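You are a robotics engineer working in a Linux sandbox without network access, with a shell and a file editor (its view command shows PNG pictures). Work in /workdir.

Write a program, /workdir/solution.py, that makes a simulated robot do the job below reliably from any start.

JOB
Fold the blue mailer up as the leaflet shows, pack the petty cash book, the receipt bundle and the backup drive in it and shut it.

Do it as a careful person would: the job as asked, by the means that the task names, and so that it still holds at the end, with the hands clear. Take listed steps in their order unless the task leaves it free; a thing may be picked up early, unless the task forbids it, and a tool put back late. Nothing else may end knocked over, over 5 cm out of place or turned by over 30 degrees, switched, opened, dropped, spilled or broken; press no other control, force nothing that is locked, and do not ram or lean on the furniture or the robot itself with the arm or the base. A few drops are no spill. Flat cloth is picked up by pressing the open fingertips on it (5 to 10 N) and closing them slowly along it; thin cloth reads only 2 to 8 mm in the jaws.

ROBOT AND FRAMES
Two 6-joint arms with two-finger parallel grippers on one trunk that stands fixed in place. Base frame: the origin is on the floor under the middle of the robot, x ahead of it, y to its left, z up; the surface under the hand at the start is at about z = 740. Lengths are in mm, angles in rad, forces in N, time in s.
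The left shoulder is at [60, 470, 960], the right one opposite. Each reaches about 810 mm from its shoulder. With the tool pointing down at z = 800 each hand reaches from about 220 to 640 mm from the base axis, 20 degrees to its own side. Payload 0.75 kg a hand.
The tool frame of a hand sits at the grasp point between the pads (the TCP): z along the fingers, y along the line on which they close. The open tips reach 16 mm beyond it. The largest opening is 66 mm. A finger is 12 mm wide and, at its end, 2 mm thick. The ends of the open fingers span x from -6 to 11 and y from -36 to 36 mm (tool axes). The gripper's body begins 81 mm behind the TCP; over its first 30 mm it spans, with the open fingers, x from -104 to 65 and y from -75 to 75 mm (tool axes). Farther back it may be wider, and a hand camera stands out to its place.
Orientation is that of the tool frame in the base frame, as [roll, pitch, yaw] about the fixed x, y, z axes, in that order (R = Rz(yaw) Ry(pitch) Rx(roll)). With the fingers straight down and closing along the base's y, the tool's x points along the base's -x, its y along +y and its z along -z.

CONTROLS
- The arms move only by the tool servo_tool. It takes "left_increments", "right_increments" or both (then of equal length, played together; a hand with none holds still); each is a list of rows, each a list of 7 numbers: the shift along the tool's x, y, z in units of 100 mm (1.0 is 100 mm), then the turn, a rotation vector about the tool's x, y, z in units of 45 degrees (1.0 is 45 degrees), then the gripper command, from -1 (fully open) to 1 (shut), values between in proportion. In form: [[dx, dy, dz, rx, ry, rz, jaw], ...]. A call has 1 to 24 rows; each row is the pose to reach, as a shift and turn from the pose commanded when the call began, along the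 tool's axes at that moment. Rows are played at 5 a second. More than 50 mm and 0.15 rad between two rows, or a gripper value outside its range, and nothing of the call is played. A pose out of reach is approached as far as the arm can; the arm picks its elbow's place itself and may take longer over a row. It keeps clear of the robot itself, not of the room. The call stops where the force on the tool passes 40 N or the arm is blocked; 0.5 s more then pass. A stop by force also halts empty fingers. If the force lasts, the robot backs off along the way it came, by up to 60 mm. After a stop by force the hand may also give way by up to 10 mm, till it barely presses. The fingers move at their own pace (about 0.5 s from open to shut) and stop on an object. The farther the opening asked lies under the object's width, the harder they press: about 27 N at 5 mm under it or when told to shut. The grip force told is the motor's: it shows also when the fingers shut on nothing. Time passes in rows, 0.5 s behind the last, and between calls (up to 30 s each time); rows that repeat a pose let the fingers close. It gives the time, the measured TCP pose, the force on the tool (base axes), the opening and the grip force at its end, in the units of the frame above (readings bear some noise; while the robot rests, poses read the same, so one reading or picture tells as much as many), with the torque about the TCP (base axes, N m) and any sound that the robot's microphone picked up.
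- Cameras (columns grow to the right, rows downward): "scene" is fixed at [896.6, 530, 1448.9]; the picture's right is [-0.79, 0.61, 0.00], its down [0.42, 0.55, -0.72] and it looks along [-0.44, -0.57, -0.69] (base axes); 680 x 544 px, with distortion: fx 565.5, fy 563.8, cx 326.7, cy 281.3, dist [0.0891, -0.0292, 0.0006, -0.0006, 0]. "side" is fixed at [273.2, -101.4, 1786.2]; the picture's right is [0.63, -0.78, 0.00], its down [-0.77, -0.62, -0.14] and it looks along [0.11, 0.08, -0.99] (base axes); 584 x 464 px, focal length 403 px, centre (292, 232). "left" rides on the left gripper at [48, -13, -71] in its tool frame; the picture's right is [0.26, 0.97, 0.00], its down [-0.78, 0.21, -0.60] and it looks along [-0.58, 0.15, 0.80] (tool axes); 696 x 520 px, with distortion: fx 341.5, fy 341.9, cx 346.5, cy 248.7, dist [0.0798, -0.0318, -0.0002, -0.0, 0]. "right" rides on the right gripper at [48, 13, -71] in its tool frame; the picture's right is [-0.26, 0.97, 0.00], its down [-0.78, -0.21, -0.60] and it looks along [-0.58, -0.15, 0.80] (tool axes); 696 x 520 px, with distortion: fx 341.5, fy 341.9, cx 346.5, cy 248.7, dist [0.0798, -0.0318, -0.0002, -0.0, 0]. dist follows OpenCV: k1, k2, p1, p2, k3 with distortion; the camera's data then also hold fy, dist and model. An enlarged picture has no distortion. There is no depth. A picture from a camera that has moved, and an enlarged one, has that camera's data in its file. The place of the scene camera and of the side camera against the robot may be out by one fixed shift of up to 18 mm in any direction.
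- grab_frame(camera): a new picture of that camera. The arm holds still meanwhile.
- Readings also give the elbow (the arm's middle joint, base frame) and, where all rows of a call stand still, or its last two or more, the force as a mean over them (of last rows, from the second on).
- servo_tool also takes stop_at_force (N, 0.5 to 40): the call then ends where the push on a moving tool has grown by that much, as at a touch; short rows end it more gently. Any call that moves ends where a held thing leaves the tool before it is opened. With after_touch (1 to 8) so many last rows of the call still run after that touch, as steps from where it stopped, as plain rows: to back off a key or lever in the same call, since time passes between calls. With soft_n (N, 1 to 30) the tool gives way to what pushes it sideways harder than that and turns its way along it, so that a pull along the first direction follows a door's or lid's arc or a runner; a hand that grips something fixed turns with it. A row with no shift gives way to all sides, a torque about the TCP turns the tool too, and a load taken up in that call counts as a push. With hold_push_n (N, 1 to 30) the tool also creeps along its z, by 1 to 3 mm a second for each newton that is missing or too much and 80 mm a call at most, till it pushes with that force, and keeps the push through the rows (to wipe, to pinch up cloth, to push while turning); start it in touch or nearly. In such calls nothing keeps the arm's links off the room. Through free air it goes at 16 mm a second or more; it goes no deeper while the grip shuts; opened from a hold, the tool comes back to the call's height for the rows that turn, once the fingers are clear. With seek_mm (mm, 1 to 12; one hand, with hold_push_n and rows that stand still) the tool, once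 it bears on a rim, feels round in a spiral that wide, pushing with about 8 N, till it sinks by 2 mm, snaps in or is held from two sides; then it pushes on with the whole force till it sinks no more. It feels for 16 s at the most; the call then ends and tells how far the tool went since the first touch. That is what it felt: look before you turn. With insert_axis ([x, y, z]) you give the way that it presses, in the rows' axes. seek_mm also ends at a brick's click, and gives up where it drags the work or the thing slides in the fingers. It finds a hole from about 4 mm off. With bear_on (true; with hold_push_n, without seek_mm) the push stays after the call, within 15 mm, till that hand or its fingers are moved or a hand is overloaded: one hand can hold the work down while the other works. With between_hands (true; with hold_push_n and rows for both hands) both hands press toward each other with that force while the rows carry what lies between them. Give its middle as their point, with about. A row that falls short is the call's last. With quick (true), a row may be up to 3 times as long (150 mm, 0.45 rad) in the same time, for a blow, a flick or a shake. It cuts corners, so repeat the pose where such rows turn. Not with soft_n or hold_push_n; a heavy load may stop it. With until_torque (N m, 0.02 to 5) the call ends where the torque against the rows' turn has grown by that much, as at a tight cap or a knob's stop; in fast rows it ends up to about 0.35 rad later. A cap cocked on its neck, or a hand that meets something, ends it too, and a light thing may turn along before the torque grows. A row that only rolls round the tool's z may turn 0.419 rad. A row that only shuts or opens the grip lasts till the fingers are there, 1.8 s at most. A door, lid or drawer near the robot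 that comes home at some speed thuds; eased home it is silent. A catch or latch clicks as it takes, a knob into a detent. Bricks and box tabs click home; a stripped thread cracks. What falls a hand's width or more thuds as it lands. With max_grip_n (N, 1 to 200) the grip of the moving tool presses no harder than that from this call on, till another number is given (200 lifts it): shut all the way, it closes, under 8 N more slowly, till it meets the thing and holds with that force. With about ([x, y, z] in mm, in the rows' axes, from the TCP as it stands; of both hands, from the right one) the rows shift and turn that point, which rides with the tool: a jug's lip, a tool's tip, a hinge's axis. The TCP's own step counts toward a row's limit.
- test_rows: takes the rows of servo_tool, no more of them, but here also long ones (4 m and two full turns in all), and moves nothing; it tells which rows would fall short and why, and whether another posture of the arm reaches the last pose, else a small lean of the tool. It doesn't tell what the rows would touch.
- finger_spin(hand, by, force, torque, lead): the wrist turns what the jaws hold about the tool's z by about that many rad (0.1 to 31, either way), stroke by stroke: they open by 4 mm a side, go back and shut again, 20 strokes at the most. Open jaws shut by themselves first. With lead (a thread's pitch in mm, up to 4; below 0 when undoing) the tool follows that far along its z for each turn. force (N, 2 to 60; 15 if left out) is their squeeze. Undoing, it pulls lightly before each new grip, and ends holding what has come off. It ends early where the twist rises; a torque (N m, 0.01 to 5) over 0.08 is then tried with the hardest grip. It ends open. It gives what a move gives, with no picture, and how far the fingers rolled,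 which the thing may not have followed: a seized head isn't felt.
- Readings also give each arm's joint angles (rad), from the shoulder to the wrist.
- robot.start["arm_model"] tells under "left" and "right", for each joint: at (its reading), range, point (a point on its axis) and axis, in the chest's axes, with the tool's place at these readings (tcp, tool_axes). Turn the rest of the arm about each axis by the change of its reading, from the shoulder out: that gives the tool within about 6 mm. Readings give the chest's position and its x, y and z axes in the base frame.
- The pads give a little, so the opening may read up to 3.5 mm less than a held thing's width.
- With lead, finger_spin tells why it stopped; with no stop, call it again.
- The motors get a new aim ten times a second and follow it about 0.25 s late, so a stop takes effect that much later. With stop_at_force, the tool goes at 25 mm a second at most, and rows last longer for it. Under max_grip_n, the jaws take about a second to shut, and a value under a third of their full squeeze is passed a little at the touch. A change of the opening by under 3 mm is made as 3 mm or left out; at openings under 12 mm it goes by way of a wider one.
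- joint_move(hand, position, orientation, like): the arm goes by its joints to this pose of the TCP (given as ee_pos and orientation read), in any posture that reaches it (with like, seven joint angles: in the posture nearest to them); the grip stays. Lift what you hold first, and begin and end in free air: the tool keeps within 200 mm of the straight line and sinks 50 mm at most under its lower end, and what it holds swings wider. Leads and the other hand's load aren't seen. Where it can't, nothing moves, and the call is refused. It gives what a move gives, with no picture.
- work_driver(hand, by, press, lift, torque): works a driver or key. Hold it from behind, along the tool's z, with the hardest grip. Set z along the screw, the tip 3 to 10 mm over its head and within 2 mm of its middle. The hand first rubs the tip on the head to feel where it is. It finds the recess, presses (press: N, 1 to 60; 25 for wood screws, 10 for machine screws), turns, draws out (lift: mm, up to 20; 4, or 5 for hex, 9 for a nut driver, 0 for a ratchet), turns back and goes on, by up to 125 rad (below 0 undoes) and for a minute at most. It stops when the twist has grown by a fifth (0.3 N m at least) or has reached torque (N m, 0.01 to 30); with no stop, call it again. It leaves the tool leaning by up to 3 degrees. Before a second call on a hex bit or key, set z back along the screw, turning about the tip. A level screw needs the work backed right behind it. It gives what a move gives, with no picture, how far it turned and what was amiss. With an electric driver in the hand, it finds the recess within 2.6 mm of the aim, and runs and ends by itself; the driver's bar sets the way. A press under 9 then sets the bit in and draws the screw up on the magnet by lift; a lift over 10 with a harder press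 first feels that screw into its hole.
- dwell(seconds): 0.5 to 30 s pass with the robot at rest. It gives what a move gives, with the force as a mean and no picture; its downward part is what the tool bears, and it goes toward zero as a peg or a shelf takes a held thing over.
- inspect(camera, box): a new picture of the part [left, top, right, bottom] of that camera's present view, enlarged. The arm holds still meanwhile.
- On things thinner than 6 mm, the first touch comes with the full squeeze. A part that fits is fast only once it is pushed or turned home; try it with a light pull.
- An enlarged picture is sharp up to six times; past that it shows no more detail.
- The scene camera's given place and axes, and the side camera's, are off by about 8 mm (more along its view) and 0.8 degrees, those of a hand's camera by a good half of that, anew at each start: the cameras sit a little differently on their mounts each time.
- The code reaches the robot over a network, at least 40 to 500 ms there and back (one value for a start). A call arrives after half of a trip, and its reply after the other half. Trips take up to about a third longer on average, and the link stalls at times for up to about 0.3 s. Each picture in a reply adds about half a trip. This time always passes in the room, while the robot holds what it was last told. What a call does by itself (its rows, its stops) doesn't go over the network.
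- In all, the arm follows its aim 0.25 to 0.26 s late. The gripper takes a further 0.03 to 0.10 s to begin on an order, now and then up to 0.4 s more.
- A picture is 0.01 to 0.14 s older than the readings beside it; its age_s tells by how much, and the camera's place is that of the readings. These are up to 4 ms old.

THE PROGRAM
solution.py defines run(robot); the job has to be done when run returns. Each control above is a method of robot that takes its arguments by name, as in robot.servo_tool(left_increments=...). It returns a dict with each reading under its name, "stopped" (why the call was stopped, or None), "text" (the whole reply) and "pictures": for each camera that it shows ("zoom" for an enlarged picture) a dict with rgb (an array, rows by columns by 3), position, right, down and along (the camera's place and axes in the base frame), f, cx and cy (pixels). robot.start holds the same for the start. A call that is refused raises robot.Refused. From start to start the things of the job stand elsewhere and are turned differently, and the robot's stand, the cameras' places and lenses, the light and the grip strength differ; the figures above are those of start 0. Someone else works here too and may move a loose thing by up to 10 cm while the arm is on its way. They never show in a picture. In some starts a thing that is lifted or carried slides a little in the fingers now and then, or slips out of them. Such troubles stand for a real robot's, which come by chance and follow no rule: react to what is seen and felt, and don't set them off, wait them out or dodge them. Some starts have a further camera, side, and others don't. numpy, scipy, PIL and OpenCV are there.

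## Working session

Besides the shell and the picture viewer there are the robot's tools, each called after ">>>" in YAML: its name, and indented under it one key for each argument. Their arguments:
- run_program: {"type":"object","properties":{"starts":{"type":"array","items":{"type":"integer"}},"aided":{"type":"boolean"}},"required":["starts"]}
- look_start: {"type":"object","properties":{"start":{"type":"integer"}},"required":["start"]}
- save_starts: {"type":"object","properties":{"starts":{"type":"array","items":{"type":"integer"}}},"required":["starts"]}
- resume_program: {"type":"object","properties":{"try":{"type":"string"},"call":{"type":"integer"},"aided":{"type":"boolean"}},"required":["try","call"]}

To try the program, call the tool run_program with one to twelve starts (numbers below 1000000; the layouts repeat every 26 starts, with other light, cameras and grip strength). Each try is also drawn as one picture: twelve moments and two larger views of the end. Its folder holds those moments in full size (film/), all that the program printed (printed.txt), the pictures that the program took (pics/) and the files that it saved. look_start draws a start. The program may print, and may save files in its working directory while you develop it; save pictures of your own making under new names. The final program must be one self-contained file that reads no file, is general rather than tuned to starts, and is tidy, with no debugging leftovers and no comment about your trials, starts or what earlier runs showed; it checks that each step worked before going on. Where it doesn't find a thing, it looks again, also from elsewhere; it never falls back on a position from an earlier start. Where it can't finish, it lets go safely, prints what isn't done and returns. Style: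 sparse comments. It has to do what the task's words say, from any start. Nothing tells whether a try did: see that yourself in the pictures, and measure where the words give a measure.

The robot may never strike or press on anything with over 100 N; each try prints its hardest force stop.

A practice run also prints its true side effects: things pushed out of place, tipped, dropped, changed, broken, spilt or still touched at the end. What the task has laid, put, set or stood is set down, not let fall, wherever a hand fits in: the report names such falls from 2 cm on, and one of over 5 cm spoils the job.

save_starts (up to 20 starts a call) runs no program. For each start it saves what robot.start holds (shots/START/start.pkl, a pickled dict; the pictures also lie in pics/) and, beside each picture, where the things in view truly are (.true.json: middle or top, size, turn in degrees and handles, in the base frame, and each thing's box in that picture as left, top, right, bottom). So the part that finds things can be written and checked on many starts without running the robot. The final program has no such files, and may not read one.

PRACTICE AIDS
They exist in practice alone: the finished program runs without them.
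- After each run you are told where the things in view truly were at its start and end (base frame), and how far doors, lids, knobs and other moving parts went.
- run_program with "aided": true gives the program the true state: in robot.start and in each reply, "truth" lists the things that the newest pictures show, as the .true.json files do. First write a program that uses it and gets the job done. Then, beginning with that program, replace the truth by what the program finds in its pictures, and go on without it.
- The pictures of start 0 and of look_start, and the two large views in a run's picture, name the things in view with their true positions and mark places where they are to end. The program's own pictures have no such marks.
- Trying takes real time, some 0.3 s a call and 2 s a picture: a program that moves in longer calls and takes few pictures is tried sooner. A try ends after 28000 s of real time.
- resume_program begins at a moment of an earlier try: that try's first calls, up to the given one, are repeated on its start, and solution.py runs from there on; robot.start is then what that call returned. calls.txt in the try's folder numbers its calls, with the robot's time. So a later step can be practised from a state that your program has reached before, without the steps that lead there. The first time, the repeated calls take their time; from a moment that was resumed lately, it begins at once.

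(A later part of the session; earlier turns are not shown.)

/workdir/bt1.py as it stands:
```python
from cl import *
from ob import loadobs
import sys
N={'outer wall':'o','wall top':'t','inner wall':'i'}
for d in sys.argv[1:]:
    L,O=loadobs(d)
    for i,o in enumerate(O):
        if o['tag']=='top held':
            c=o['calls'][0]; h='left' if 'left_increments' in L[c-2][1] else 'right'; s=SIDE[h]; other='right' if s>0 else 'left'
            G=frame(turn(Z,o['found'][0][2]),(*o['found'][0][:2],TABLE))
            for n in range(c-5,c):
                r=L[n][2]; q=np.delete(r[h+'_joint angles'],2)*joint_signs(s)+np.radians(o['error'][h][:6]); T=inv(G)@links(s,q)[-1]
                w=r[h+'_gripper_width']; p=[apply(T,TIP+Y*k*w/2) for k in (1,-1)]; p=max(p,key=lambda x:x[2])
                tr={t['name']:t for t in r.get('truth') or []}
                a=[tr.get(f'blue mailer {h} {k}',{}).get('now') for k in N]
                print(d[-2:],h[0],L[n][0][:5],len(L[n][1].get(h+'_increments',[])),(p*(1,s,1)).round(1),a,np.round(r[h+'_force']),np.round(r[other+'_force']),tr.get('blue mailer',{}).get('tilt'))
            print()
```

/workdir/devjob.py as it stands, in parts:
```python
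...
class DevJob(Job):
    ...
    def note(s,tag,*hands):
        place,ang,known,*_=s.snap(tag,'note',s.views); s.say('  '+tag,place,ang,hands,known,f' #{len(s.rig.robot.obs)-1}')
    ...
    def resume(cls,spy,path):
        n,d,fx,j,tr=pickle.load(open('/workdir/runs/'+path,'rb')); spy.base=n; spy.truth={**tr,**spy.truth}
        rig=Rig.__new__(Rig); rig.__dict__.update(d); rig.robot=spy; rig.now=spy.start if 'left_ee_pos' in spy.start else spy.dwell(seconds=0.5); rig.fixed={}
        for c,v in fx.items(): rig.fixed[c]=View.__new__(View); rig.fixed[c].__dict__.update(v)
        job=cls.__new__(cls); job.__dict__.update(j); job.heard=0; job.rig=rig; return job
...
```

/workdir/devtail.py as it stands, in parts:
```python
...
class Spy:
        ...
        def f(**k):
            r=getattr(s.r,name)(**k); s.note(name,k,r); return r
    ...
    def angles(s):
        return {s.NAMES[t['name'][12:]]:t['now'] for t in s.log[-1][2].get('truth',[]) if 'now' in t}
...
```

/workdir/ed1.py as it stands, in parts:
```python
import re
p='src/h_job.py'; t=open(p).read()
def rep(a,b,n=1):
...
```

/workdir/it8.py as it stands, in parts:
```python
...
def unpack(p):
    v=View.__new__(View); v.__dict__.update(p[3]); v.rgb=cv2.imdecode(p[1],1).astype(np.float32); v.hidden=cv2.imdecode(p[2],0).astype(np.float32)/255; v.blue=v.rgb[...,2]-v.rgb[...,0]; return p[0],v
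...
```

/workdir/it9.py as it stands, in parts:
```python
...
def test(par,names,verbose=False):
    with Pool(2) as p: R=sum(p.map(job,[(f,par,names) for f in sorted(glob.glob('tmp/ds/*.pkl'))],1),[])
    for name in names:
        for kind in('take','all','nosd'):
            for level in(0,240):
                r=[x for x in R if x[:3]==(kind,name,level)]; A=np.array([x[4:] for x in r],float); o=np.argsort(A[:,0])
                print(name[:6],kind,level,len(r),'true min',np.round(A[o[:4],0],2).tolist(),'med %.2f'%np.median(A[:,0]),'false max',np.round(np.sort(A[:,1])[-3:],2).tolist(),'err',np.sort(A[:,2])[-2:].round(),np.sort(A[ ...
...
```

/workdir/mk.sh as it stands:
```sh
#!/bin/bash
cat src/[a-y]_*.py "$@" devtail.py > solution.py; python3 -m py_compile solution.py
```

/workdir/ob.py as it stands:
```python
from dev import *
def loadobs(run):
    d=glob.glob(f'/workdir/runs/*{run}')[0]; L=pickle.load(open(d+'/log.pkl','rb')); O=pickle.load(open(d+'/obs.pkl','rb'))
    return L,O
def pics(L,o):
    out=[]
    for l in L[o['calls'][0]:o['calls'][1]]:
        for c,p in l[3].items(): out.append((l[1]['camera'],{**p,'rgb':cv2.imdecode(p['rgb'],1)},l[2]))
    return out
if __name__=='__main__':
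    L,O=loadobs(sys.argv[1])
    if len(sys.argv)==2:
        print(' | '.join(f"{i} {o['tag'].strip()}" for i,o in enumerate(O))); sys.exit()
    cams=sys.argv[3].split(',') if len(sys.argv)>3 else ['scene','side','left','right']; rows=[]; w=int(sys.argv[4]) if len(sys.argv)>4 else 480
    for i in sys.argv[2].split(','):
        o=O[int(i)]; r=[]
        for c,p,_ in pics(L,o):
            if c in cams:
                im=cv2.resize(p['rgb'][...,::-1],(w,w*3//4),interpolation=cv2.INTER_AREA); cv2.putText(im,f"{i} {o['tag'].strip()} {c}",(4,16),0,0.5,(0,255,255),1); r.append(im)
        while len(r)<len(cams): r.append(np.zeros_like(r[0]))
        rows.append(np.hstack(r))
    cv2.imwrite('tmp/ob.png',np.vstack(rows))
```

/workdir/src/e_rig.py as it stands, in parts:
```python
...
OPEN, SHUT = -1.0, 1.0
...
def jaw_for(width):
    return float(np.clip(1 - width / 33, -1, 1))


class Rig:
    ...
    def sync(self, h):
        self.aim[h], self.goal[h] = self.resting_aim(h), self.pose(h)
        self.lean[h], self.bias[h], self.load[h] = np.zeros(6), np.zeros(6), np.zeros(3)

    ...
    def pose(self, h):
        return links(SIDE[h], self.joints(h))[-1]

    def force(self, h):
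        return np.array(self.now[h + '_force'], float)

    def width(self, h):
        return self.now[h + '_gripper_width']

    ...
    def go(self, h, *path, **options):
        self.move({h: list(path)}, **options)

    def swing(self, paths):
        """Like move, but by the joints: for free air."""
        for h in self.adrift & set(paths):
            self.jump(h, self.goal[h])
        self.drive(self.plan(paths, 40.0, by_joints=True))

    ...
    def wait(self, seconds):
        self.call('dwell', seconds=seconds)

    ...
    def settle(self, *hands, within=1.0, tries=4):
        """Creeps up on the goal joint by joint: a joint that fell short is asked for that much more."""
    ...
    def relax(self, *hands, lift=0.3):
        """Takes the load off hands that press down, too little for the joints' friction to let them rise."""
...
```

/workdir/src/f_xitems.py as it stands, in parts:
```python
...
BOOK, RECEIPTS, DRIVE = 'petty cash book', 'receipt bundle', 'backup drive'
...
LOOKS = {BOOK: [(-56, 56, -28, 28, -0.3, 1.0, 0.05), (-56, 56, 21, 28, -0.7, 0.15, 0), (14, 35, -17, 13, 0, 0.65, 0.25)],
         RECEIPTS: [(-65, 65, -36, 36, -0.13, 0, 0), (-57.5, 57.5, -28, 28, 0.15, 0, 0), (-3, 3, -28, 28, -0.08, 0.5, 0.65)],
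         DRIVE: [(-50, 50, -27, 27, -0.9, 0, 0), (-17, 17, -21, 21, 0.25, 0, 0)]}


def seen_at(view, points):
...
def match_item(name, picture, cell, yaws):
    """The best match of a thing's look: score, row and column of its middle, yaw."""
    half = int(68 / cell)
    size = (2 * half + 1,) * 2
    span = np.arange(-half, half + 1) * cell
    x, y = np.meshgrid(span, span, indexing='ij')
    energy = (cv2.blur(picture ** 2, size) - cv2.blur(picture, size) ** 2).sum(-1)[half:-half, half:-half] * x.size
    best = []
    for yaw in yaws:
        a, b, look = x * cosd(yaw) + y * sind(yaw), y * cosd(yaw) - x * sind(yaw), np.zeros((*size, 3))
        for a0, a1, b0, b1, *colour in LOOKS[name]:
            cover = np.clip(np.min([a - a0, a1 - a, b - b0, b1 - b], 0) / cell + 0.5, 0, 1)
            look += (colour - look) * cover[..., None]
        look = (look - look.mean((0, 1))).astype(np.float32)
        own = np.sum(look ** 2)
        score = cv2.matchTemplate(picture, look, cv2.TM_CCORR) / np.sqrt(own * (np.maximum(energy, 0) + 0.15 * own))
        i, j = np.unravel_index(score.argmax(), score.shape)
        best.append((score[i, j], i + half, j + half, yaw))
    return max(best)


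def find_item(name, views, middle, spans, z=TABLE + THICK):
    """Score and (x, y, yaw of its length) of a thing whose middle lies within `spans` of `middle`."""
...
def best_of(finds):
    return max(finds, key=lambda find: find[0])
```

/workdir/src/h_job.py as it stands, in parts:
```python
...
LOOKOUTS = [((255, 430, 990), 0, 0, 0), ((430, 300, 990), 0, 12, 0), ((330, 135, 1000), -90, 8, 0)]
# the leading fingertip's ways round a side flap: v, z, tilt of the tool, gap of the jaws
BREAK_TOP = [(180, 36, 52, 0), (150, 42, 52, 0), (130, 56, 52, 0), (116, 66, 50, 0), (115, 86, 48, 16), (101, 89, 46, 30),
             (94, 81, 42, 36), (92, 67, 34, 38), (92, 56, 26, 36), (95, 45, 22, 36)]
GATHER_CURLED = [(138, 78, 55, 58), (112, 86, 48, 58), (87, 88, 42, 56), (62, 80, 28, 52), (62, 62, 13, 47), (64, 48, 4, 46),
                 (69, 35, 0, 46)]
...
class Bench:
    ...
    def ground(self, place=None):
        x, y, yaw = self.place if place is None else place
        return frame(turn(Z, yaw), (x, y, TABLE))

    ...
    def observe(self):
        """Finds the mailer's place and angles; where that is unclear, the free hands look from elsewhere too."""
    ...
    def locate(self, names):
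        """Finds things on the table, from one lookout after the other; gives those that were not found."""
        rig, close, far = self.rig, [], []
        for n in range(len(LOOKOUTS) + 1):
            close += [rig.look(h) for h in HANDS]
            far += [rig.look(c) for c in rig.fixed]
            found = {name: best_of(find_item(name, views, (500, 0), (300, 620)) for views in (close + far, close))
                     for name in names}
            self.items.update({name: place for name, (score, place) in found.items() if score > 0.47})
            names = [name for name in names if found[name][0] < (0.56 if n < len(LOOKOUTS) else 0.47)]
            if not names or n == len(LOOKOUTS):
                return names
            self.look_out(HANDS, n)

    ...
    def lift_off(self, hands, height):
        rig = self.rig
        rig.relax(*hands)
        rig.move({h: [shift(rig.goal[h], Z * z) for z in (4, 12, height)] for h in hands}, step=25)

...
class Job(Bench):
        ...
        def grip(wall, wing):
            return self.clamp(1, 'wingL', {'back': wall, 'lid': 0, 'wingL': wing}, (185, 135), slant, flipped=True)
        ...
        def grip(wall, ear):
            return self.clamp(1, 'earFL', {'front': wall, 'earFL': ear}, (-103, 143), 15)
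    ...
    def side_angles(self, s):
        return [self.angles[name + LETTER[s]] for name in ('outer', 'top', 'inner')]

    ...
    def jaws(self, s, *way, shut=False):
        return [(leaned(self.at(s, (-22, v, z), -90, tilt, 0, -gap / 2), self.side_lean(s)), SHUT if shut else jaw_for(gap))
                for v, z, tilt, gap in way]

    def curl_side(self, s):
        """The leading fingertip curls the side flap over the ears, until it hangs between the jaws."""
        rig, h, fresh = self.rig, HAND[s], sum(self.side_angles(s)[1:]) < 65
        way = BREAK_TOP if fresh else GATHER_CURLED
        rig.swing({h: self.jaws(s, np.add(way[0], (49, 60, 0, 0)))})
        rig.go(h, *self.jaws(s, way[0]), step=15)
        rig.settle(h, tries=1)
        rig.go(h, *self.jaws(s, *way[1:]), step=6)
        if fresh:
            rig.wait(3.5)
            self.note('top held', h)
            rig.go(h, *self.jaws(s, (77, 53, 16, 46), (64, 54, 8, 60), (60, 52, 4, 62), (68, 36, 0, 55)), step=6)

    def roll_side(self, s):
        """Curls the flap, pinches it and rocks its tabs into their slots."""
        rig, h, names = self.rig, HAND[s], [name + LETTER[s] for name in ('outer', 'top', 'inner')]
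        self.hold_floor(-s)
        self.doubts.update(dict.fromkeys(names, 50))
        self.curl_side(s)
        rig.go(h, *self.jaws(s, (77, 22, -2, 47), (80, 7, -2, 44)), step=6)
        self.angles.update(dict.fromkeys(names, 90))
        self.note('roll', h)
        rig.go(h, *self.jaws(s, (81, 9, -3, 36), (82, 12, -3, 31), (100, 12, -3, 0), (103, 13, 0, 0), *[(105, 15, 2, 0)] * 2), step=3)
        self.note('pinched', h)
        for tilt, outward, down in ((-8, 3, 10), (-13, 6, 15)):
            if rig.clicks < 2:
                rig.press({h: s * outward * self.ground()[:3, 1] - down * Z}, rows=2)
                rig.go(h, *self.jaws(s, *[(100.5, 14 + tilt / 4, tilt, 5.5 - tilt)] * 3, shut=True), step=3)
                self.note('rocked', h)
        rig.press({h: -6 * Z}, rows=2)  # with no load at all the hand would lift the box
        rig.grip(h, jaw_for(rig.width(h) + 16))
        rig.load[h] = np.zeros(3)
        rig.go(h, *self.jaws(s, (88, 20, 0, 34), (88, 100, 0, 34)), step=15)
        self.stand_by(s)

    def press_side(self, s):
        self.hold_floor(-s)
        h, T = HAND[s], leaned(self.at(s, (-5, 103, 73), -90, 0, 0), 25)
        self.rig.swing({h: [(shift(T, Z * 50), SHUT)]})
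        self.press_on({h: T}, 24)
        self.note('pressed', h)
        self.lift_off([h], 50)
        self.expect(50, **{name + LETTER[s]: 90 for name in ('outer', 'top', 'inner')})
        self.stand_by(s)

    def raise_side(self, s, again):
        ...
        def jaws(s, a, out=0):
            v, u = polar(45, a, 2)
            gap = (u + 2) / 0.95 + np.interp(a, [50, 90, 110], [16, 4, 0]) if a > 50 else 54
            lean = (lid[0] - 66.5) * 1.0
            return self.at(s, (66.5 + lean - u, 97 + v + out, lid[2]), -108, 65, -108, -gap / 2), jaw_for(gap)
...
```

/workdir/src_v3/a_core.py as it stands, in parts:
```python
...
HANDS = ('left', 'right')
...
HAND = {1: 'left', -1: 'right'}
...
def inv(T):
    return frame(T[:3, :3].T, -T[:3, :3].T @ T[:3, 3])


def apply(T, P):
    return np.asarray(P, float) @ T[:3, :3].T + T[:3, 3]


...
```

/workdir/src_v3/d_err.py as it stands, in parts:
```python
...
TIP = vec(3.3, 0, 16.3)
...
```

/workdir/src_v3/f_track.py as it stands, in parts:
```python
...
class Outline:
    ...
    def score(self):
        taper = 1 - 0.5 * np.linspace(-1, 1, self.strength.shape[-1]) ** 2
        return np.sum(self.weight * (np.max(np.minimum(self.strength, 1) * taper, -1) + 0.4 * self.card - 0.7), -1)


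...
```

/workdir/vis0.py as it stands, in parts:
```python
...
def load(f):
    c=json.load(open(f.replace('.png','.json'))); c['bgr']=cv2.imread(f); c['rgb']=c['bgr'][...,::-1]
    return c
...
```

View /workdir/tmp/m.png

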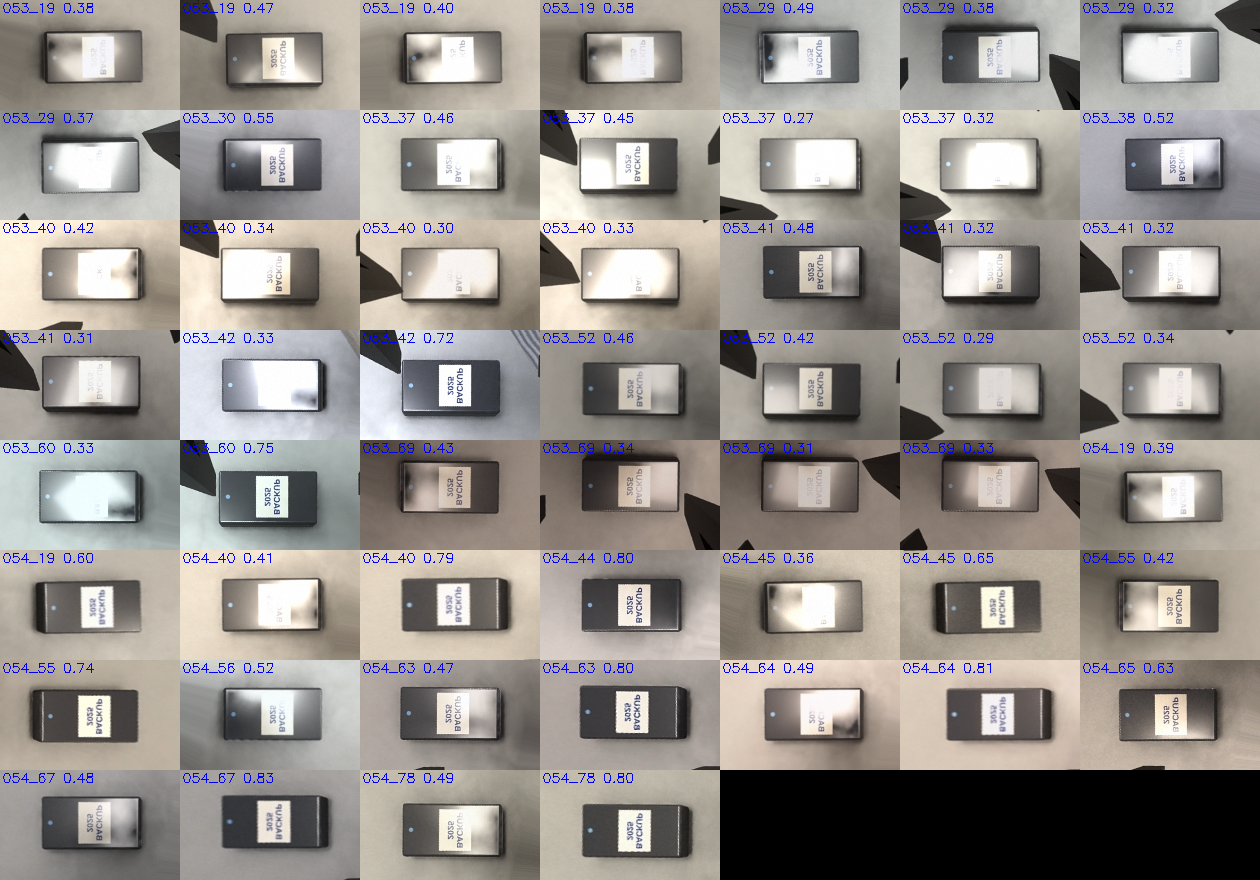

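```bash
cd /workdir; python3 - <<'E'
s=open('src/f_xitems.py').read()
s=s.replace("(-3, 3, -28, 28, -0.08, 0.5, 0.65)]","(-3, 3, -28, 28, -0.08, 0.4, 0.65)]")
s=s.replace("""(-17, 17, -21, 21, 0.25, 0, 0)]}
""","""(-17, 17, -21, 21, 0.25, 0, 0)]}
CLEARNESS = {BOOK: 1.0, RECEIPTS: 0.78, DRIVE: 1.0}  # white paper stands out less from a pale table
""")
s=s.replace("best.append((score[i, j], i + half, j + half, yaw))","best.append((score[i, j] / CLEARNESS[name], i + half, j + half, yaw))")
open('src/f_xitems.py','w').write(s)
s=open('src/h_job.py').read()
s=s.replace("if score > 0.47})","if score > 0.51})").replace("(0.56 if n < len(LOOKOUTS) else 0.47)","(0.57 if n < len(LOOKOUTS) else 0.51)")
s=s.replace("""BREAK_TOP = [(180, 36, 52, 0), (150, 42, 52, 0), (130, 56, 52, 0), (116, 66, 50, 0), (115, 86, 48, 16), (101, 89, 46, 30),
             (94, 81, 42, 36), (92, 67, 34, 38), (92, 56, 26, 36), (95, 45, 22, 36)]""","""BREAK_TOP = [(180, 36, 52, 0), (150, 42, 52, 0), (130, 56, 52, 0), (116, 66, 50, 0), (115, 81, 48, 16), (106, 83, 47, 26),
             (99, 81, 45, 32), (94, 76, 40, 36), (92, 66, 34, 38), (92, 56, 26, 36), (95, 45, 22, 36)]""")
s=s.replace("(82, 12, -3, 31), (100, 12, -3, 0), (103, 13, 0, 0)","(83, 12, -3, 31), (102, 12, -3, 0), (104, 13, 0, 0)")
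s=s.replace("""        self.note('pressed', h)
        self.lift_off([h], 50)
""","""        self.note('pressed', h)
        self.rig.relax(h)
        self.rig.grip(h, jaw_for(26))  # the tips may have slipped astride the wall
        self.lift_off([h], 50)
""")
open('src/h_job.py','w').write(s)
E
cat > tmp/t9.py <<'E'
import sys; sys.path.insert(0,'/workdir')
from it9 import *
test(dict(looks=dict(LOOKS)),[RECEIPTS],True)
def j2(f):
    out=[]
    for kind,i,name,PP,T in pickle.load(open(f,'rb')):
        if kind=='items' and len(PP)>4:
            V=[unpack(p) for p in PP]; s=f'{f[7:-4]} #{i} n{len(V)}'
            for name in T:
                r=best_of(find_item(name,W,(500,0),(300,620)) for W in([v for c,v in V],[v for c,v in V if c in HANDS])); s+=f' {name[0]} {r[0]:.2f} e{np.abs(r[1][:2]-T[name][:2]).max():.0f}'
            out.append(s)
    return out
with Pool(2) as p:
    for r in p.imap(j2,sorted(glob.glob('tmp/ds/*.pkl'))):
        for x in r: print(x)
E
python3 tmp/t9.py
cat > e23.py <<'E'
def experiment(robot):
    import os
    job=DevJob.resume(robot,'054_start60/ck_raisedL.pkl'); job.limit=3000
    DZ=0
    BREAK_TOP[4:8]=[(v,z+DZ,t,g) for v,z,t,g in BREAK_TOP[4:8]]
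    job.roll_side(1); job.observe(); job.press_side(1); job.observe()
    print(open('trace.txt').read())
E
./mk.sh devjob.py e23.py
```

```text
receip take 0 29 true min [0.57, 0.65, 0.67, 0.67] med 0.78 false max [0.41, 0.41, 0.46] err [6. 6.] [1. 1.] ['054_start56', '054_start56'] 
receip take 240 29 true min [0.47, 0.55, 0.56, 0.59] med 0.67 false max [0.35, 0.35, 0.4] err [6. 6.] [1. 2.] ['054_start56', '054_start56'] 
receip all 0 36 true min [0.65, 0.72, 0.74, 0.77] med 0.81 false max [0.44, 0.45, 0.45] err [4. 4.] [2. 2.] ['054_start56', '054_start64'] [[280, 517, 984], [203, 318, 591], [217, -323, 226]]
receip all 240 36 true min [0.62, 0.64, 0.65, 0.67] med 0.71 false max [0.44, 0.45, 0.45] err [4. 4.] [2. 2.] ['054_start67', '054_start64'] [[280, 517, 984], [203, 318, 591], [212, 315, 668]]
receip nosd 0 36 true min [0.58, 0.6, 0.65, 0.65] med 0.80 false max [0.37, 0.38, 0.42] err [4. 4.] [2. 2.] ['054_start56', '054_start78'] [[791, -407, 316], [641, 263, 646], [205, -578, 417]]
receip nosd 240 36 true min [0.5, 0.51, 0.52, 0.52] med 0.67 false max [0.37, 0.38, 0.42] err [4. 4.] [2. 2.] ['054_start78', '053_start41'] [[791, -407, 316], [220, -615, 460], [215, -572, 426]]
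050_start26 #1 n12 p 0.73 e2 r 0.83 e2 b 0.68 e9
050_start41 #1 n8 p 0.82 e3 r 0.80 e2 b 0.69 e3
051_start41 #1 n8 p 0.82 e3 r 0.79 e3 b 0.69 e2
052_start11 #1 n8 p 0.81 e3 r 0.81 e1 b 0.70 e2
052_start26 #1 n12 p 0.73 e2 r 0.82 e1 b 0.68 e9
053_start29 #1 n16 p 0.73 e4 r 0.85 e2 b 0.72 e5
053_start29 #3 n16 p 0.78 e3 r 0.86 e2 b 0.77 e5
053_start37 #1 n8 p 0.80 e3 r 0.81 e1 b 0.69 e4
053_start38 #1 n16 p 0.82 e2 r 0.87 e1 b 0.63 e4
053_start40 #1 n12 p 0.83 e3 r 0.89 e2 b 0.58 e9
053_start41 #1 n8 p 0.82 e3 r 0.79 e3 b 0.69 e2
053_start44 #1 n8 p 0.70 e3 r 0.80 e2 b 0.59 e3
054_start40 #1 n9 p 0.80 e3 r 0.87 e2 b 0.59 e8
054_start56 #1 n16 p 0.80 e3 r 0.75 e2 b 0.60 e2
054_start56 #2 n16 p 0.80 e3 r 0.86 e4 b 0.70 e6
054_start56 #3 n16 p 0.80 e3 r 0.85 e4 b 0.69 e6
054_start56 #79 n16 p 0.71 e0 r 0.86 e5 b 0.69 e6
054_start64 #1 n16 p 0.82 e3 r 0.80 e2 b 0.67 e4
054_start64 #3 n8 p 0.80 e3 r 0.84 e2 b 0.71 e6
054_start78 #1 n8 p 0.76 e1 r 0.83 e2 b 0.72 e6
```

>>> resume_program:
  try: "054_start60"
  call: 597
  aided: true

```text
start 60: the program ran to its end; ended at 1038 s after 55 calls; force stops 0; side effects: records is still touched; picture: runs/055_start60/film.png
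truly, at the start (base frame, mm): blue mailer middle [299.0, -71.0, 741.0], turned -59.0 degrees; petty cash book middle [626.0, -284.0, 748.0], turned 74.0 degrees; blue mailer inside top [302.0, -69.0, 743.0], turned -59.0 degrees; receipt bundle middle [483.0, -341.0, 748.0], turned -127.0 degrees; backup drive middle [607.0, 218.0, 748.0], turned 24.0 degrees; blue mailer left back ear middle [316.0, 96.0, 741.0], turned to 0.0 degrees (shut 90.0, open 0.0); blue mailer right inner wall middle [410.0, -258.0, 741.0], turned to 0.0 degrees (shut 90.0, open 0.0); blue mailer left lid wing middle [410.0, 138.0, 741.0], turned to 0.0 degrees (shut 90.0, open 0.0); blue mailer back wall middle [386.0, -19.0, 741.0], turned to -0.0 degrees (shut 90.0, open 0.0); blue mailer right wall top middle [391.0, -226.0, 741.0], turned to 0.0 degrees (shut 90.0, open 0.0); blue mailer left outer wall middle [226.0, 52.0, 741.0], turned to 0.0 degrees (shut 90.0, open 0.0); blue mailer lid middle [471.0, 31.0, 741.0], turned to 0.0 degrees (shut 90.0, open 0.0); blue mailer right outer wall middle [372.0, -194.0, 741.0], turned to 0.0 degrees (shut 90.0, open 0.0); blue mailer left wall top middle [207.0, 85.0, 741.0], turned to 0.0 degrees (shut 90.0, open 0.0); blue mailer right front ear middle [282.0, -238.0, 741.0], turned to -0.0 degrees (shut 90.0, open 0.0); blue mailer left inner wall middle [188.0, 117.0, 741.0], turned to 0.0 degrees (shut 90.0, open 0.0)
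truly, at the end (base frame, mm): blue mailer middle [399.0, 3.0, 741.0], turned -90.0 degrees; petty cash book middle [447.0, -470.0, 748.0], turned 60.0 degrees; blue mailer inside top [403.0, 3.0, 743.0], turned -90.0 degrees; receipt bundle middle [298.0, -479.0, 748.0], turned -145.0 degrees; backup drive middle [447.0, 422.0, 748.0], turned 36.0 degrees; blue mailer right inner wall middle [399.0, -99.0, 776.0], turned to 88.9 degrees (shut 90.0, open 0.0); blue mailer right front ear middle [361.0, -102.0, 776.0], turned to 89.6 degrees (shut 90.0, open 0.0); blue mailer right outer wall middle [399.0, -106.0, 776.0], turned to 89.6 degrees (shut 90.0, open 0.0); blue mailer right wall top middle [399.0, -102.0, 810.0], turned to 90.5 degrees (shut 90.0, open 0.0); blue mailer right back ear middle [436.0, -103.0, 776.0], turned to 89.6 degrees (shut 90.0, open 0.0); blue mailer front wall middle [332.0, 3.0, 776.0], turned to 88.1 degrees (shut 90.0, open 0.0); blue mailer back wall middle [467.0, 2.0, 776.0], turned to 88.2 degrees (shut 90.0, open 0.0); blue mailer lid middle [469.0, 2.0, 875.0], turned to 0.9 degrees (shut 90.0, open 0.0); blue mailer right lid wing middle [468.0, -121.0, 877.0], turned to 1.3 degrees (shut 90.0, open 0.0); blue mailer left front ear middle [361.0, 117.0, 776.0], turned to 73.4 degrees (shut 90.0, open 0.0); blue mailer left back ear middle [438.0, 109.0, 776.0], turned to 86.9 degrees (shut 90.0, open 0.0)
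truly, parts that move: blue mailer left back ear turns from 90 (shut) to 0 (open) degrees: 0 at the start, -29.2 to 147.2 on the way, 86.9 at the end; blue mailer right inner wall turns from 90 (shut) to 0 (open) degrees: 0 at the start, 0 to 111.3 on the way, 88.9 at the end; blue mailer left lid wing turns from 90 (shut) to 0 (open) degrees: 0 at the start, -22.1 to 42.1 on the way, -16.7 at the end; blue mailer back wall turns from 90 (shut) to 0 (open) degrees: -0 at the start, -0 to 148.6 on the way, 88.2 at the end; blue mailer right wall top turns from 90 (shut) to 0 (open) degrees: 0 at the start, 0 to 99.7 on the way, 90.5 at the end; blue mailer left outer wall turns from 90 (shut) to 0 (open) degrees: 0 at the start, -0.7 to 90.3 on the way, 14.2 at the end; blue mailer lid turns from 90 (shut) to 0 (open) degrees: 0 at the start, -0.1 to 8.1 on the way, 0.9 at the end; blue mailer right outer wall turns from 90 (shut) to 0 (open) degrees: 0 at the start, 0 to 90.4 on the way, 89.6 at the end
968   roll [400 2 -0.8] outerL=76 topL=7 innerL=71 |l p[-20  97  24] m[ 3 -5 16] F[-8  6 30] w51 ^row 4 (left hand): the held thing left the tool; the comman #0
973   pinched [400 2 -0.8] outerL=69 |l p[-19 101  23] m[ 3 -3  8] F[ 1 -4  6] w51 #1
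978   rocked [400 2 -0.8] front=85 outerL=66 topL=14 innerL=82 |l p[-20 117  16] m[2 9 3] F[-9 16 22] w51 #2
983   rocked [400 2 -0.8] innerL=86 |l p[-20 120  14] m[ 2 11  1] F[-7 14 24] w51 #3
996 obs [399 2 -0.5] front=88 ^row 7 (left hand): the held thing left the tool; the comman #4 e.earBL-7 e.lid+3 e.earFL+9
1026   pressed [399 3 -0.3] earFL=83 outerL=27 topL=4 innerL=45 |l p[-11 108  60] m[ -6   5 -13] F[ 9 -8 13] w0 #5
1036 obs [399 3 -0.3] earFL=73 #6 e.lid+3
```

```bash
cd /workdir; cat > e23.py <<'E'
def experiment(robot):
    job=DevJob.resume(robot,'054_start60/ck_priedL.pkl'); job.limit=3000
    rig=job.rig; rig.sync('left'); rig.adrift.add('left'); rig.jaw['left']=OPEN; job.angles.update(outerL=43,topL=12,innerL=18); job.place=job.place; rig.clicks=0
    DZ=0
    BREAK_TOP[4:8]=[(v,z+DZ,t,g) for v,z,t,g in BREAK_TOP[4:8]]
    job.roll_side(1); job.observe(); job.press_side(1); job.observe()
    print(open('trace.txt').read())
E
./mk.sh devjob.py e23.py
```

```text
(no output)
```

>>> resume_program:
  try: "054_start60"
  call: 597
  aided: true

```text
start 60: the program ran to its end; ended at 1032 s after 58 calls; force stops 0; side effects: records is still touched; picture: runs/056_start60/film.png
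truly, at the start (base frame, mm): blue mailer middle [299.0, -71.0, 741.0], turned -59.0 degrees; petty cash book middle [626.0, -284.0, 748.0], turned 74.0 degrees; blue mailer inside top [302.0, -69.0, 743.0], turned -59.0 degrees; receipt bundle middle [483.0, -341.0, 748.0], turned -127.0 degrees; backup drive middle [607.0, 218.0, 748.0], turned 24.0 degrees; blue mailer left back ear middle [316.0, 96.0, 741.0], turned to 0.0 degrees (shut 90.0, open 0.0); blue mailer right inner wall middle [410.0, -258.0, 741.0], turned to 0.0 degrees (shut 90.0, open 0.0); blue mailer left lid wing middle [410.0, 138.0, 741.0], turned to 0.0 degrees (shut 90.0, open 0.0); blue mailer back wall middle [386.0, -19.0, 741.0], turned to -0.0 degrees (shut 90.0, open 0.0); blue mailer right wall top middle [391.0, -226.0, 741.0], turned to 0.0 degrees (shut 90.0, open 0.0); blue mailer left outer wall middle [226.0, 52.0, 741.0], turned to 0.0 degrees (shut 90.0, open 0.0); blue mailer lid middle [471.0, 31.0, 741.0], turned to 0.0 degrees (shut 90.0, open 0.0); blue mailer right outer wall middle [372.0, -194.0, 741.0], turned to 0.0 degrees (shut 90.0, open 0.0); blue mailer left wall top middle [207.0, 85.0, 741.0], turned to 0.0 degrees (shut 90.0, open 0.0); blue mailer right front ear middle [282.0, -238.0, 741.0], turned to -0.0 degrees (shut 90.0, open 0.0); blue mailer left inner wall middle [188.0, 117.0, 741.0], turned to 0.0 degrees (shut 90.0, open 0.0)
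truly, at the end (base frame, mm): blue mailer middle [396.0, 6.0, 741.0], turned -89.0 degrees; petty cash book middle [447.0, -470.0, 748.0], turned 60.0 degrees; blue mailer inside top [400.0, 6.0, 743.0], turned -89.0 degrees; receipt bundle middle [298.0, -479.0, 748.0], turned -145.0 degrees; backup drive middle [447.0, 422.0, 748.0], turned 36.0 degrees; blue mailer right inner wall middle [397.0, -95.0, 776.0], turned to 88.1 degrees (shut 90.0, open 0.0); blue mailer right front ear middle [360.0, -99.0, 775.0], turned to 89.6 degrees (shut 90.0, open 0.0); blue mailer right outer wall middle [397.0, -102.0, 776.0], turned to 89.6 degrees (shut 90.0, open 0.0); blue mailer right wall top middle [397.0, -99.0, 810.0], turned to 91.3 degrees (shut 90.0, open 0.0); blue mailer right back ear middle [434.0, -98.0, 775.0], turned to 89.6 degrees (shut 90.0, open 0.0); blue mailer front wall middle [329.0, 6.0, 776.0], turned to 89.4 degrees (shut 90.0, open 0.0); blue mailer back wall middle [463.0, 7.0, 776.0], turned to 89.4 degrees (shut 90.0, open 0.0); blue mailer lid middle [463.0, 7.0, 875.0], turned to 0.7 degrees (shut 90.0, open 0.0); blue mailer right lid wing middle [464.0, -116.0, 877.0], turned to 1.3 degrees (shut 90.0, open 0.0); blue mailer left inner wall middle [395.0, 108.0, 777.0], turned to 91.4 degrees (shut 90.0, open 0.0); blue mailer left front ear middle [358.0, 111.0, 775.0], turned to 89.6 degrees (shut 90.0, open 0.0)
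truly, parts that move: blue mailer left back ear turns from 90 (shut) to 0 (open) degrees: 0 at the start, 0 to 90 on the way, 89.6 at the end; blue mailer right inner wall turns from 90 (shut) to 0 (open) degrees: 0 at the start, 0 to 88.1 on the way, 88.1 at the end; blue mailer left lid wing turns from 90 (shut) to 0 (open) degrees: 0 at the start, -16.7 to 0 on the way, -16.7 at the end; blue mailer back wall turns from 90 (shut) to 0 (open) degrees: -0 at the start, -0 to 89.4 on the way, 89.4 at the end; blue mailer right wall top turns from 90 (shut) to 0 (open) degrees: 0 at the start, 0 to 91.3 on the way, 91.3 at the end; blue mailer left outer wall turns from 90 (shut) to 0 (open) degrees: 0 at the start, 0 to 90.4 on the way, 89.6 at the end; blue mailer lid turns from 90 (shut) to 0 (open) degrees: 0 at the start, 0 to 1 on the way, 0.7 at the end; blue mailer right outer wall turns from 90 (shut) to 0 (open) degrees: 0 at the start, 0 to 89.6 on the way, 89.6 at the end
968   top held [400 2 -0.8] outerL=88 topL=84 innerL=69 |l p[-21 108  42] m[ 1 -4  4] F[-3  3  4] w37 #0
975   roll [400 2 -0.8] topL=90 |l p[-22 101   9] m[ 0 -1  2] F[ 2 -2  2] w45 #1
979   pinched [400 2 -0.8] earBL=90 topL=69 innerL=111 |l p[-23 107  11] m[-1  2 -4] F[ 5 -8  0] w8 #2
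984   rocked [398 3 0.0] earFL=90 topL=79 innerL=101 |l p[-26 108  11] m[-4  1 -2] F[-6  5  9] w10 #3
989   rocked [398 3 0.0]  |l p[-26 111  10] m[-4  2 -2] F[-8  5 13] w15 ~heard: click, click #4
1000 obs [398 3 0.0]  #5 e.innerL+8 e.earFL-6 e.place[ 1.  -3.5 -0. ]
1020   pressed [398 3 0.0] topL=87 innerL=93 |l p[ -7 102  69] m[-2 -1 -4] F[  9 -12  18] w0 #6
1030 obs [396 6 0.6]  #7 e.innerL+8 e.earFL-8 e.place[ 1.1 -3.   0.1]
```

```bash
cd /workdir; sed -i 's/range(c-5,c)/range(max(c-4,1),c)/' bt1.py; python3 bt1.py 056_start60 | cut -c1-170; sed -i 's/DZ=0/DZ=-3/' e23.py; ./mk.sh devjob.py e23.py
```

```text
60 l servo 6 [-22.  179.5  35. ] [43.1, 3.3, 26.9] [-4.  2.  3.] [ 1.  0. 23.] 0
60 l servo 24 [-20.8  91.9  65.2] [86.5, 69.3, 55.9] [-2.  5.  5.] [ 1. -0. 23.] 0
60 l servo 4 [-21.   91.8  50.4] [88.4, 83.1, 69.9] [-3.  3.  3.] [ 1.  0. 22.] 0
60 l dwell 0 [-21.7  91.   49.2] [88.4, 83.6, 69.0] [-3.  3.  4.] [ 0. -0. 22.] 0
```

>>> resume_program:
  try: "054_start60"
  call: 597
  aided: true

```text
start 60: the program ran to its end; ended at 963 s after 5 calls; force stops 1, the hardest at 42 N; side effects: records is still touched; records left roll is still touched; picture: runs/057_start60/film.png
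truly, at the start (base frame, mm): blue mailer middle [299.0, -71.0, 741.0], turned -59.0 degrees; petty cash book middle [626.0, -284.0, 748.0], turned 74.0 degrees; blue mailer inside top [302.0, -69.0, 743.0], turned -59.0 degrees; receipt bundle middle [483.0, -341.0, 748.0], turned -127.0 degrees; backup drive middle [607.0, 218.0, 748.0], turned 24.0 degrees; blue mailer left back ear middle [316.0, 96.0, 741.0], turned to 0.0 degrees (shut 90.0, open 0.0); blue mailer right inner wall middle [410.0, -258.0, 741.0], turned to 0.0 degrees (shut 90.0, open 0.0); blue mailer left lid wing middle [410.0, 138.0, 741.0], turned to 0.0 degrees (shut 90.0, open 0.0); blue mailer back wall middle [386.0, -19.0, 741.0], turned to -0.0 degrees (shut 90.0, open 0.0); blue mailer right wall top middle [391.0, -226.0, 741.0], turned to 0.0 degrees (shut 90.0, open 0.0); blue mailer left outer wall middle [226.0, 52.0, 741.0], turned to 0.0 degrees (shut 90.0, open 0.0); blue mailer lid middle [471.0, 31.0, 741.0], turned to 0.0 degrees (shut 90.0, open 0.0); blue mailer right outer wall middle [372.0, -194.0, 741.0], turned to 0.0 degrees (shut 90.0, open 0.0); blue mailer left wall top middle [207.0, 85.0, 741.0], turned to 0.0 degrees (shut 90.0, open 0.0); blue mailer right front ear middle [282.0, -238.0, 741.0], turned to -0.0 degrees (shut 90.0, open 0.0); blue mailer left inner wall middle [188.0, 117.0, 741.0], turned to 0.0 degrees (shut 90.0, open 0.0)
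truly, at the end (base frame, mm): blue mailer middle [407.0, -6.0, 742.0], turned -93.0 degrees; petty cash book middle [447.0, -470.0, 748.0], turned 60.0 degrees; blue mailer inside top [411.0, -6.0, 744.0], turned -93.0 degrees; receipt bundle middle [298.0, -479.0, 748.0], turned -145.0 degrees; backup drive middle [447.0, 422.0, 748.0], turned 36.0 degrees; blue mailer left wall top middle [413.0, 101.0, 815.0], turned to 6.3 degrees (shut 90.0, open 0.0); blue mailer right inner wall middle [401.0, -108.0, 776.0], turned to 88.1 degrees (shut 90.0, open 0.0); blue mailer left outer wall middle [413.0, 102.0, 777.0], turned to 90.4 degrees (shut 90.0, open 0.0); blue mailer left front ear middle [375.0, 100.0, 776.0], turned to 91.8 degrees (shut 90.0, open 0.0); blue mailer right front ear middle [364.0, -109.0, 775.0], turned to 89.6 degrees (shut 90.0, open 0.0); blue mailer right outer wall middle [401.0, -115.0, 776.0], turned to 89.6 degrees (shut 90.0, open 0.0); blue mailer left inner wall middle [412.0, 81.0, 847.0], turned to 27.0 degrees (shut 90.0, open 0.0); blue mailer right wall top middle [401.0, -112.0, 810.0], turned to 91.3 degrees (shut 90.0, open 0.0); blue mailer right back ear middle [438.0, -113.0, 776.0], turned to 89.6 degrees (shut 90.0, open 0.0); blue mailer front wall middle [340.0, -3.0, 776.0], turned to 88.8 degrees (shut 90.0, open 0.0); blue mailer left back ear middle [450.0, 95.0, 777.0], turned to 91.7 degrees (shut 90.0, open 0.0)
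truly, parts that move: blue mailer left back ear turns from 90 (shut) to 0 (open) degrees: 0 at the start, 0 to 93.3 on the way, 91.7 at the end; blue mailer right inner wall turns from 90 (shut) to 0 (open) degrees: 0 at the start, 0 to 88.1 on the way, 88.1 at the end; blue mailer left lid wing turns from 90 (shut) to 0 (open) degrees: 0 at the start, 0 to 0 on the way, 0 at the end; blue mailer back wall turns from 90 (shut) to 0 (open) degrees: -0 at the start, -0 to 88.1 on the way, 88.1 at the end; blue mailer right wall top turns from 90 (shut) to 0 (open) degrees: 0 at the start, 0 to 91.3 on the way, 91.3 at the end; blue mailer left outer wall turns from 90 (shut) to 0 (open) degrees: 0 at the start, 0 to 90.4 on the way, 90.4 at the end; blue mailer lid turns from 90 (shut) to 0 (open) degrees: 0 at the start, 0 to 1 on the way, 1 at the end; blue mailer right outer wall turns from 90 (shut) to 0 (open) degrees: 0 at the start, 0 to 89.6 on the way, 89.6 at the end

    self.curl_side(s)
    ~~~~~~~~~~~~~~^^^
  File "solution.py", line 1565, in curl_side
    rig.go(h, *self.jaws(s, *way[1:]), step=6)
    ~~~~~~^^^^^^^^^^^^^^^^^^^^^^^^^^^^^^^^^^^^
  File "solution.py", line 615, in go
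    self.move({h: list(path)}, **options)
    ~~~~~~~~~^^^^^^^^^^^^^^^^^^^^^^^^^^^^
  File "solution.py", line 612, in move
    self.drive(self.plan(paths, step), **options)
    ~~~~~~~~~~^^^^^^^^^^^^^^^^^^^^^^^^^^^^^^^^^^^
  File "solution.py", line 597, in drive
    self.send(self.spread(paths), **options)
    ~~~~~~~~~^^^^^^^^^^^^^^^^^^^^^^^^^^^^^^^
  File "solution.py", line 545, in send
    self.halt(stop)
    ~~~~~~~~~^^^^^^
  File "solution.py", line 502, in halt
    raise Failed(why)
<run_path>.Failed: stopped in row 24 (left hand): the force on the tool passed its limit at 42 N (the readings are from after the stop); the commanded pose is now the measured one
```

```bash
cd /workdir; python3 bt1.py 057_start60 | cut -c1-170
```

```text
(no output)
```

```bash
cd /workdir; python3 - <<'E'
s=open('src/h_job.py').read()
a=s.index("BREAK_TOP = [");b=s.index("GATHER_CURLED")
s=s[:a]+"""STAND_UP = [(180, 36, 52, 0), (150, 42, 52, 0), (130, 56, 52, 0), (119, 68, 50, 0), (118, 82.5, 48, 16)]
BREAK_TOP = [(108, 83, 47, 26), (101, 81, 45, 32), (96, 75, 40, 36), (94, 66, 34, 38), (93, 56, 26, 36), (95, 45, 22, 36)]
"""+s[b:]
a=s.index("    def curl_side");b=s.index("    def roll_side")
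s=s[:a]+'''    def curl_side(self, s):
        """The leading fingertip curls the side flap over the ears, until it hangs between the jaws."""
        rig, h, fresh = self.rig, HAND[s], sum(self.side_angles(s)[1:]) < 65
        way = STAND_UP if fresh else GATHER_CURLED
        rig.swing({h: self.jaws(s, np.add(way[0], (49, 60, 0, 0)))})
        rig.go(h, *self.jaws(s, way[0]), step=15)
        rig.go(h, *self.jaws(s, *way[1:]), step=6)
        if fresh:  # only a push just above the wall's narrow top bends both of its creases
            rig.settle(h, tries=3)
            self.note('stood up', h)
            rig.go(h, *self.jaws(s, *BREAK_TOP), step=4)
            rig.wait(3.5)
            self.note('top held', h)
            rig.go(h, *self.jaws(s, (77, 53, 16, 46), (64, 54, 8, 60), (60, 52, 4, 62), (68, 36, 0, 55)), step=6)

'''+s[b:]
open('src/h_job.py','w').write(s)
E
cat > e23.py <<'E'
def experiment(robot):
    job=DevJob.resume(robot,'054_start60/ck_priedL.pkl'); job.limit=3000
    rig=job.rig; rig.sync('left'); rig.adrift.add('left'); rig.jaw['left']=OPEN; job.angles.update(outerL=43,topL=12,innerL=18); job.place=job.place; rig.clicks=0
    DZ=0; s=1; h='left'; way=np.array(STAND_UP+BREAK_TOP,float); way[4:8,1]+=DZ
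    def tell(tag):
        r=rig.now; T=inv(job.ground())@rig.pose(h); w=rig.width(h); p=max([apply(T,TIP+Y*k*w/2) for k in (1,-1)],key=lambda x:x[2]); tr={t['name']:t for t in r.get('truth') or []}
        print(tag,p[1:],[tr.get(f'blue mailer {h} {k}',{}).get('now') for k in ('outer wall','wall top','inner wall')],rig.force(h).round(),rig.force('right').round())
    rig.swing({h: job.jaws(s, np.add(way[0], (49, 60, 0, 0)))})
    rig.go(h, *job.jaws(s, way[0]), step=15)
    rig.go(h, *job.jaws(s, *way[1:5]), step=6); tell('up')
    rig.settle(h,tries=3); tell('settled')
    for w in way[5:]:
        rig.go(h,*job.jaws(s,w),step=4); tell(w[:2])
E
./mk.sh devjob.py e23.py
```

```text
(no output)
```

>>> resume_program:
  try: "054_start60"
  call: 597
  aided: true

```text
start 60: the program ran to its end; ended at 971 s after 11 calls; force stops 0; side effects: records is still touched; records left inner is still touched; picture: runs/058_start60/film.png
truly, at the start (base frame, mm): blue mailer middle [299.0, -71.0, 741.0], turned -59.0 degrees; petty cash book middle [626.0, -284.0, 748.0], turned 74.0 degrees; blue mailer inside top [302.0, -69.0, 743.0], turned -59.0 degrees; receipt bundle middle [483.0, -341.0, 748.0], turned -127.0 degrees; backup drive middle [607.0, 218.0, 748.0], turned 24.0 degrees; blue mailer left back ear middle [316.0, 96.0, 741.0], turned to 0.0 degrees (shut 90.0, open 0.0); blue mailer right inner wall middle [410.0, -258.0, 741.0], turned to 0.0 degrees (shut 90.0, open 0.0); blue mailer left lid wing middle [410.0, 138.0, 741.0], turned to 0.0 degrees (shut 90.0, open 0.0); blue mailer back wall middle [386.0, -19.0, 741.0], turned to -0.0 degrees (shut 90.0, open 0.0); blue mailer right wall top middle [391.0, -226.0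, 741.0], turned to 0.0 degrees (shut 90.0, open 0.0); blue mailer left outer wall middle [226.0, 52.0, 741.0], turned to 0.0 degrees (shut 90.0, open 0.0); blue mailer lid middle [471.0, 31.0, 741.0], turned to 0.0 degrees (shut 90.0, open 0.0); blue mailer right outer wall middle [372.0, -194.0, 741.0], turned to 0.0 degrees (shut 90.0, open 0.0); blue mailer left wall top middle [207.0, 85.0, 741.0], turned to 0.0 degrees (shut 90.0, open 0.0); blue mailer right front ear middle [282.0, -238.0, 741.0], turned to -0.0 degrees (shut 90.0, open 0.0); blue mailer left inner wall middle [188.0, 117.0, 741.0], turned to 0.0 degrees (shut 90.0, open 0.0)
truly, at the end (base frame, mm): blue mailer middle [400.0, 2.0, 741.0], turned -91.0 degrees; petty cash book middle [447.0, -470.0, 748.0], turned 60.0 degrees; blue mailer inside top [404.0, 2.0, 743.0], turned -91.0 degrees; receipt bundle middle [298.0, -479.0, 748.0], turned -145.0 degrees; backup drive middle [447.0, 422.0, 748.0], turned 36.0 degrees; blue mailer left front ear middle [364.0, 108.0, 775.0], turned to 89.5 degrees (shut 90.0, open 0.0); blue mailer left wall top middle [401.0, 110.0, 812.0], turned to 66.0 degrees (shut 90.0, open 0.0); blue mailer left outer wall middle [401.0, 112.0, 776.0], turned to 88.0 degrees (shut 90.0, open 0.0); blue mailer left inner wall middle [401.0, 91.0, 783.0], turned to 87.8 degrees (shut 90.0, open 0.0); blue mailer right inner wall middle [398.0, -99.0, 776.0], turned to 88.1 degrees (shut 90.0, open 0.0); blue mailer right front ear middle [361.0, -103.0, 775.0], turned to 89.6 degrees (shut 90.0, open 0.0); blue mailer right outer wall middle [398.0, -106.0, 776.0], turned to 89.6 degrees (shut 90.0, open 0.0); blue mailer left back ear middle [438.0, 107.0, 776.0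], turned to 89.4 degrees (shut 90.0, open 0.0); blue mailer right wall top middle [398.0, -103.0, 810.0], turned to 91.3 degrees (shut 90.0, open 0.0); blue mailer right back ear middle [436.0, -103.0, 776.0], turned to 89.6 degrees (shut 90.0, open 0.0); blue mailer front wall middle [332.0, 3.0, 776.0], turned to 89.0 degrees (shut 90.0, open 0.0)
truly, parts that move: blue mailer left back ear turns from 90 (shut) to 0 (open) degrees: 0 at the start, 0 to 90.1 on the way, 89.4 at the end; blue mailer right inner wall turns from 90 (shut) to 0 (open) degrees: 0 at the start, 0 to 88.1 on the way, 88.1 at the end; blue mailer left lid wing turns from 90 (shut) to 0 (open) degrees: 0 at the start, 0 to 0 on the way, 0 at the end; blue mailer back wall turns from 90 (shut) to 0 (open) degrees: -0 at the start, -0 to 88.1 on the way, 88.1 at the end; blue mailer right wall top turns from 90 (shut) to 0 (open) degrees: 0 at the start, 0 to 91.3 on the way, 91.3 at the end; blue mailer left outer wall turns from 90 (shut) to 0 (open) degrees: 0 at the start, 0 to 90.4 on the way, 88 at the end; blue mailer lid turns from 90 (shut) to 0 (open) degrees: 0 at the start, 0 to 1 on the way, 1 at the end; blue mailer right outer wall turns from 90 (shut) to 0 (open) degrees: 0 at the start, 0 to 89.6 on the way, 89.6 at the end
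up [119.5  80.4] [85.1, 3.7, 27.1] [ 2.  2. -5.] [ 2. -0. 23.]
settled [118.5  82.6] [85.0, 4.2, 27.7] [-0.  2. -6.] [ 1.  0. 22.]
[108.  83.] [106.7  86.9] [90.0, 6.2, 34.4] [-4.  6.  4.] [ 1.  0. 22.]
[101.  81.] [101.5  83.9] [90.4, 14.6, 52.1] [-7.  9.  7.] [ 1.  0. 21.]
[96. 75.] [94.9 79.9] [90.4, 22.5, 67.6] [-4.  8.  7.] [ 0. -0. 23.]
[94. 66.] [93.1 72.4] [90.4, 42.9, 71.2] [-4.  4.  8.] [ 0.  0. 22.]
[93. 56.] [90.9 61.7] [85.4, 62.5, 71.1] [-4.  4.  5.] [ 1.  0. 23.]
[95. 45.] [92.4 50.6] [88.0, 66.0, 87.7] [-3.  4.  5.] [ 0.  1. 22.]
```

```bash
cd /workdir; python3 - <<'E'
s=open('src/h_job.py').read()
a=s.index("STAND_UP = [");b=s.index("GATHER_CURLED")
s=s[:a]+"""STAND_UP = [(180, 36, 52, 0), (150, 42, 52, 0), (130, 56, 52, 0), (122, 68, 50, 0), (126, 90, 48, 16), (116, 82, 48, 20)]
BREAK_TOP = [(108, 81, 47, 26), (101, 78, 45, 32), (96, 72, 40, 36), (94, 63, 34, 38), (93, 54, 26, 36), (95, 45, 22, 36)]
"""+s[b:]
open('src/h_job.py','w').write(s)
E
sed -i 's/way\[4:8,1\]/way[5:9,1]/; s/way\[1:5\]/way[1:6]/; s/way\[5:\]/way[6:]/' e23.py; ./mk.sh devjob.py e23.py
```

```text
(no output)
```

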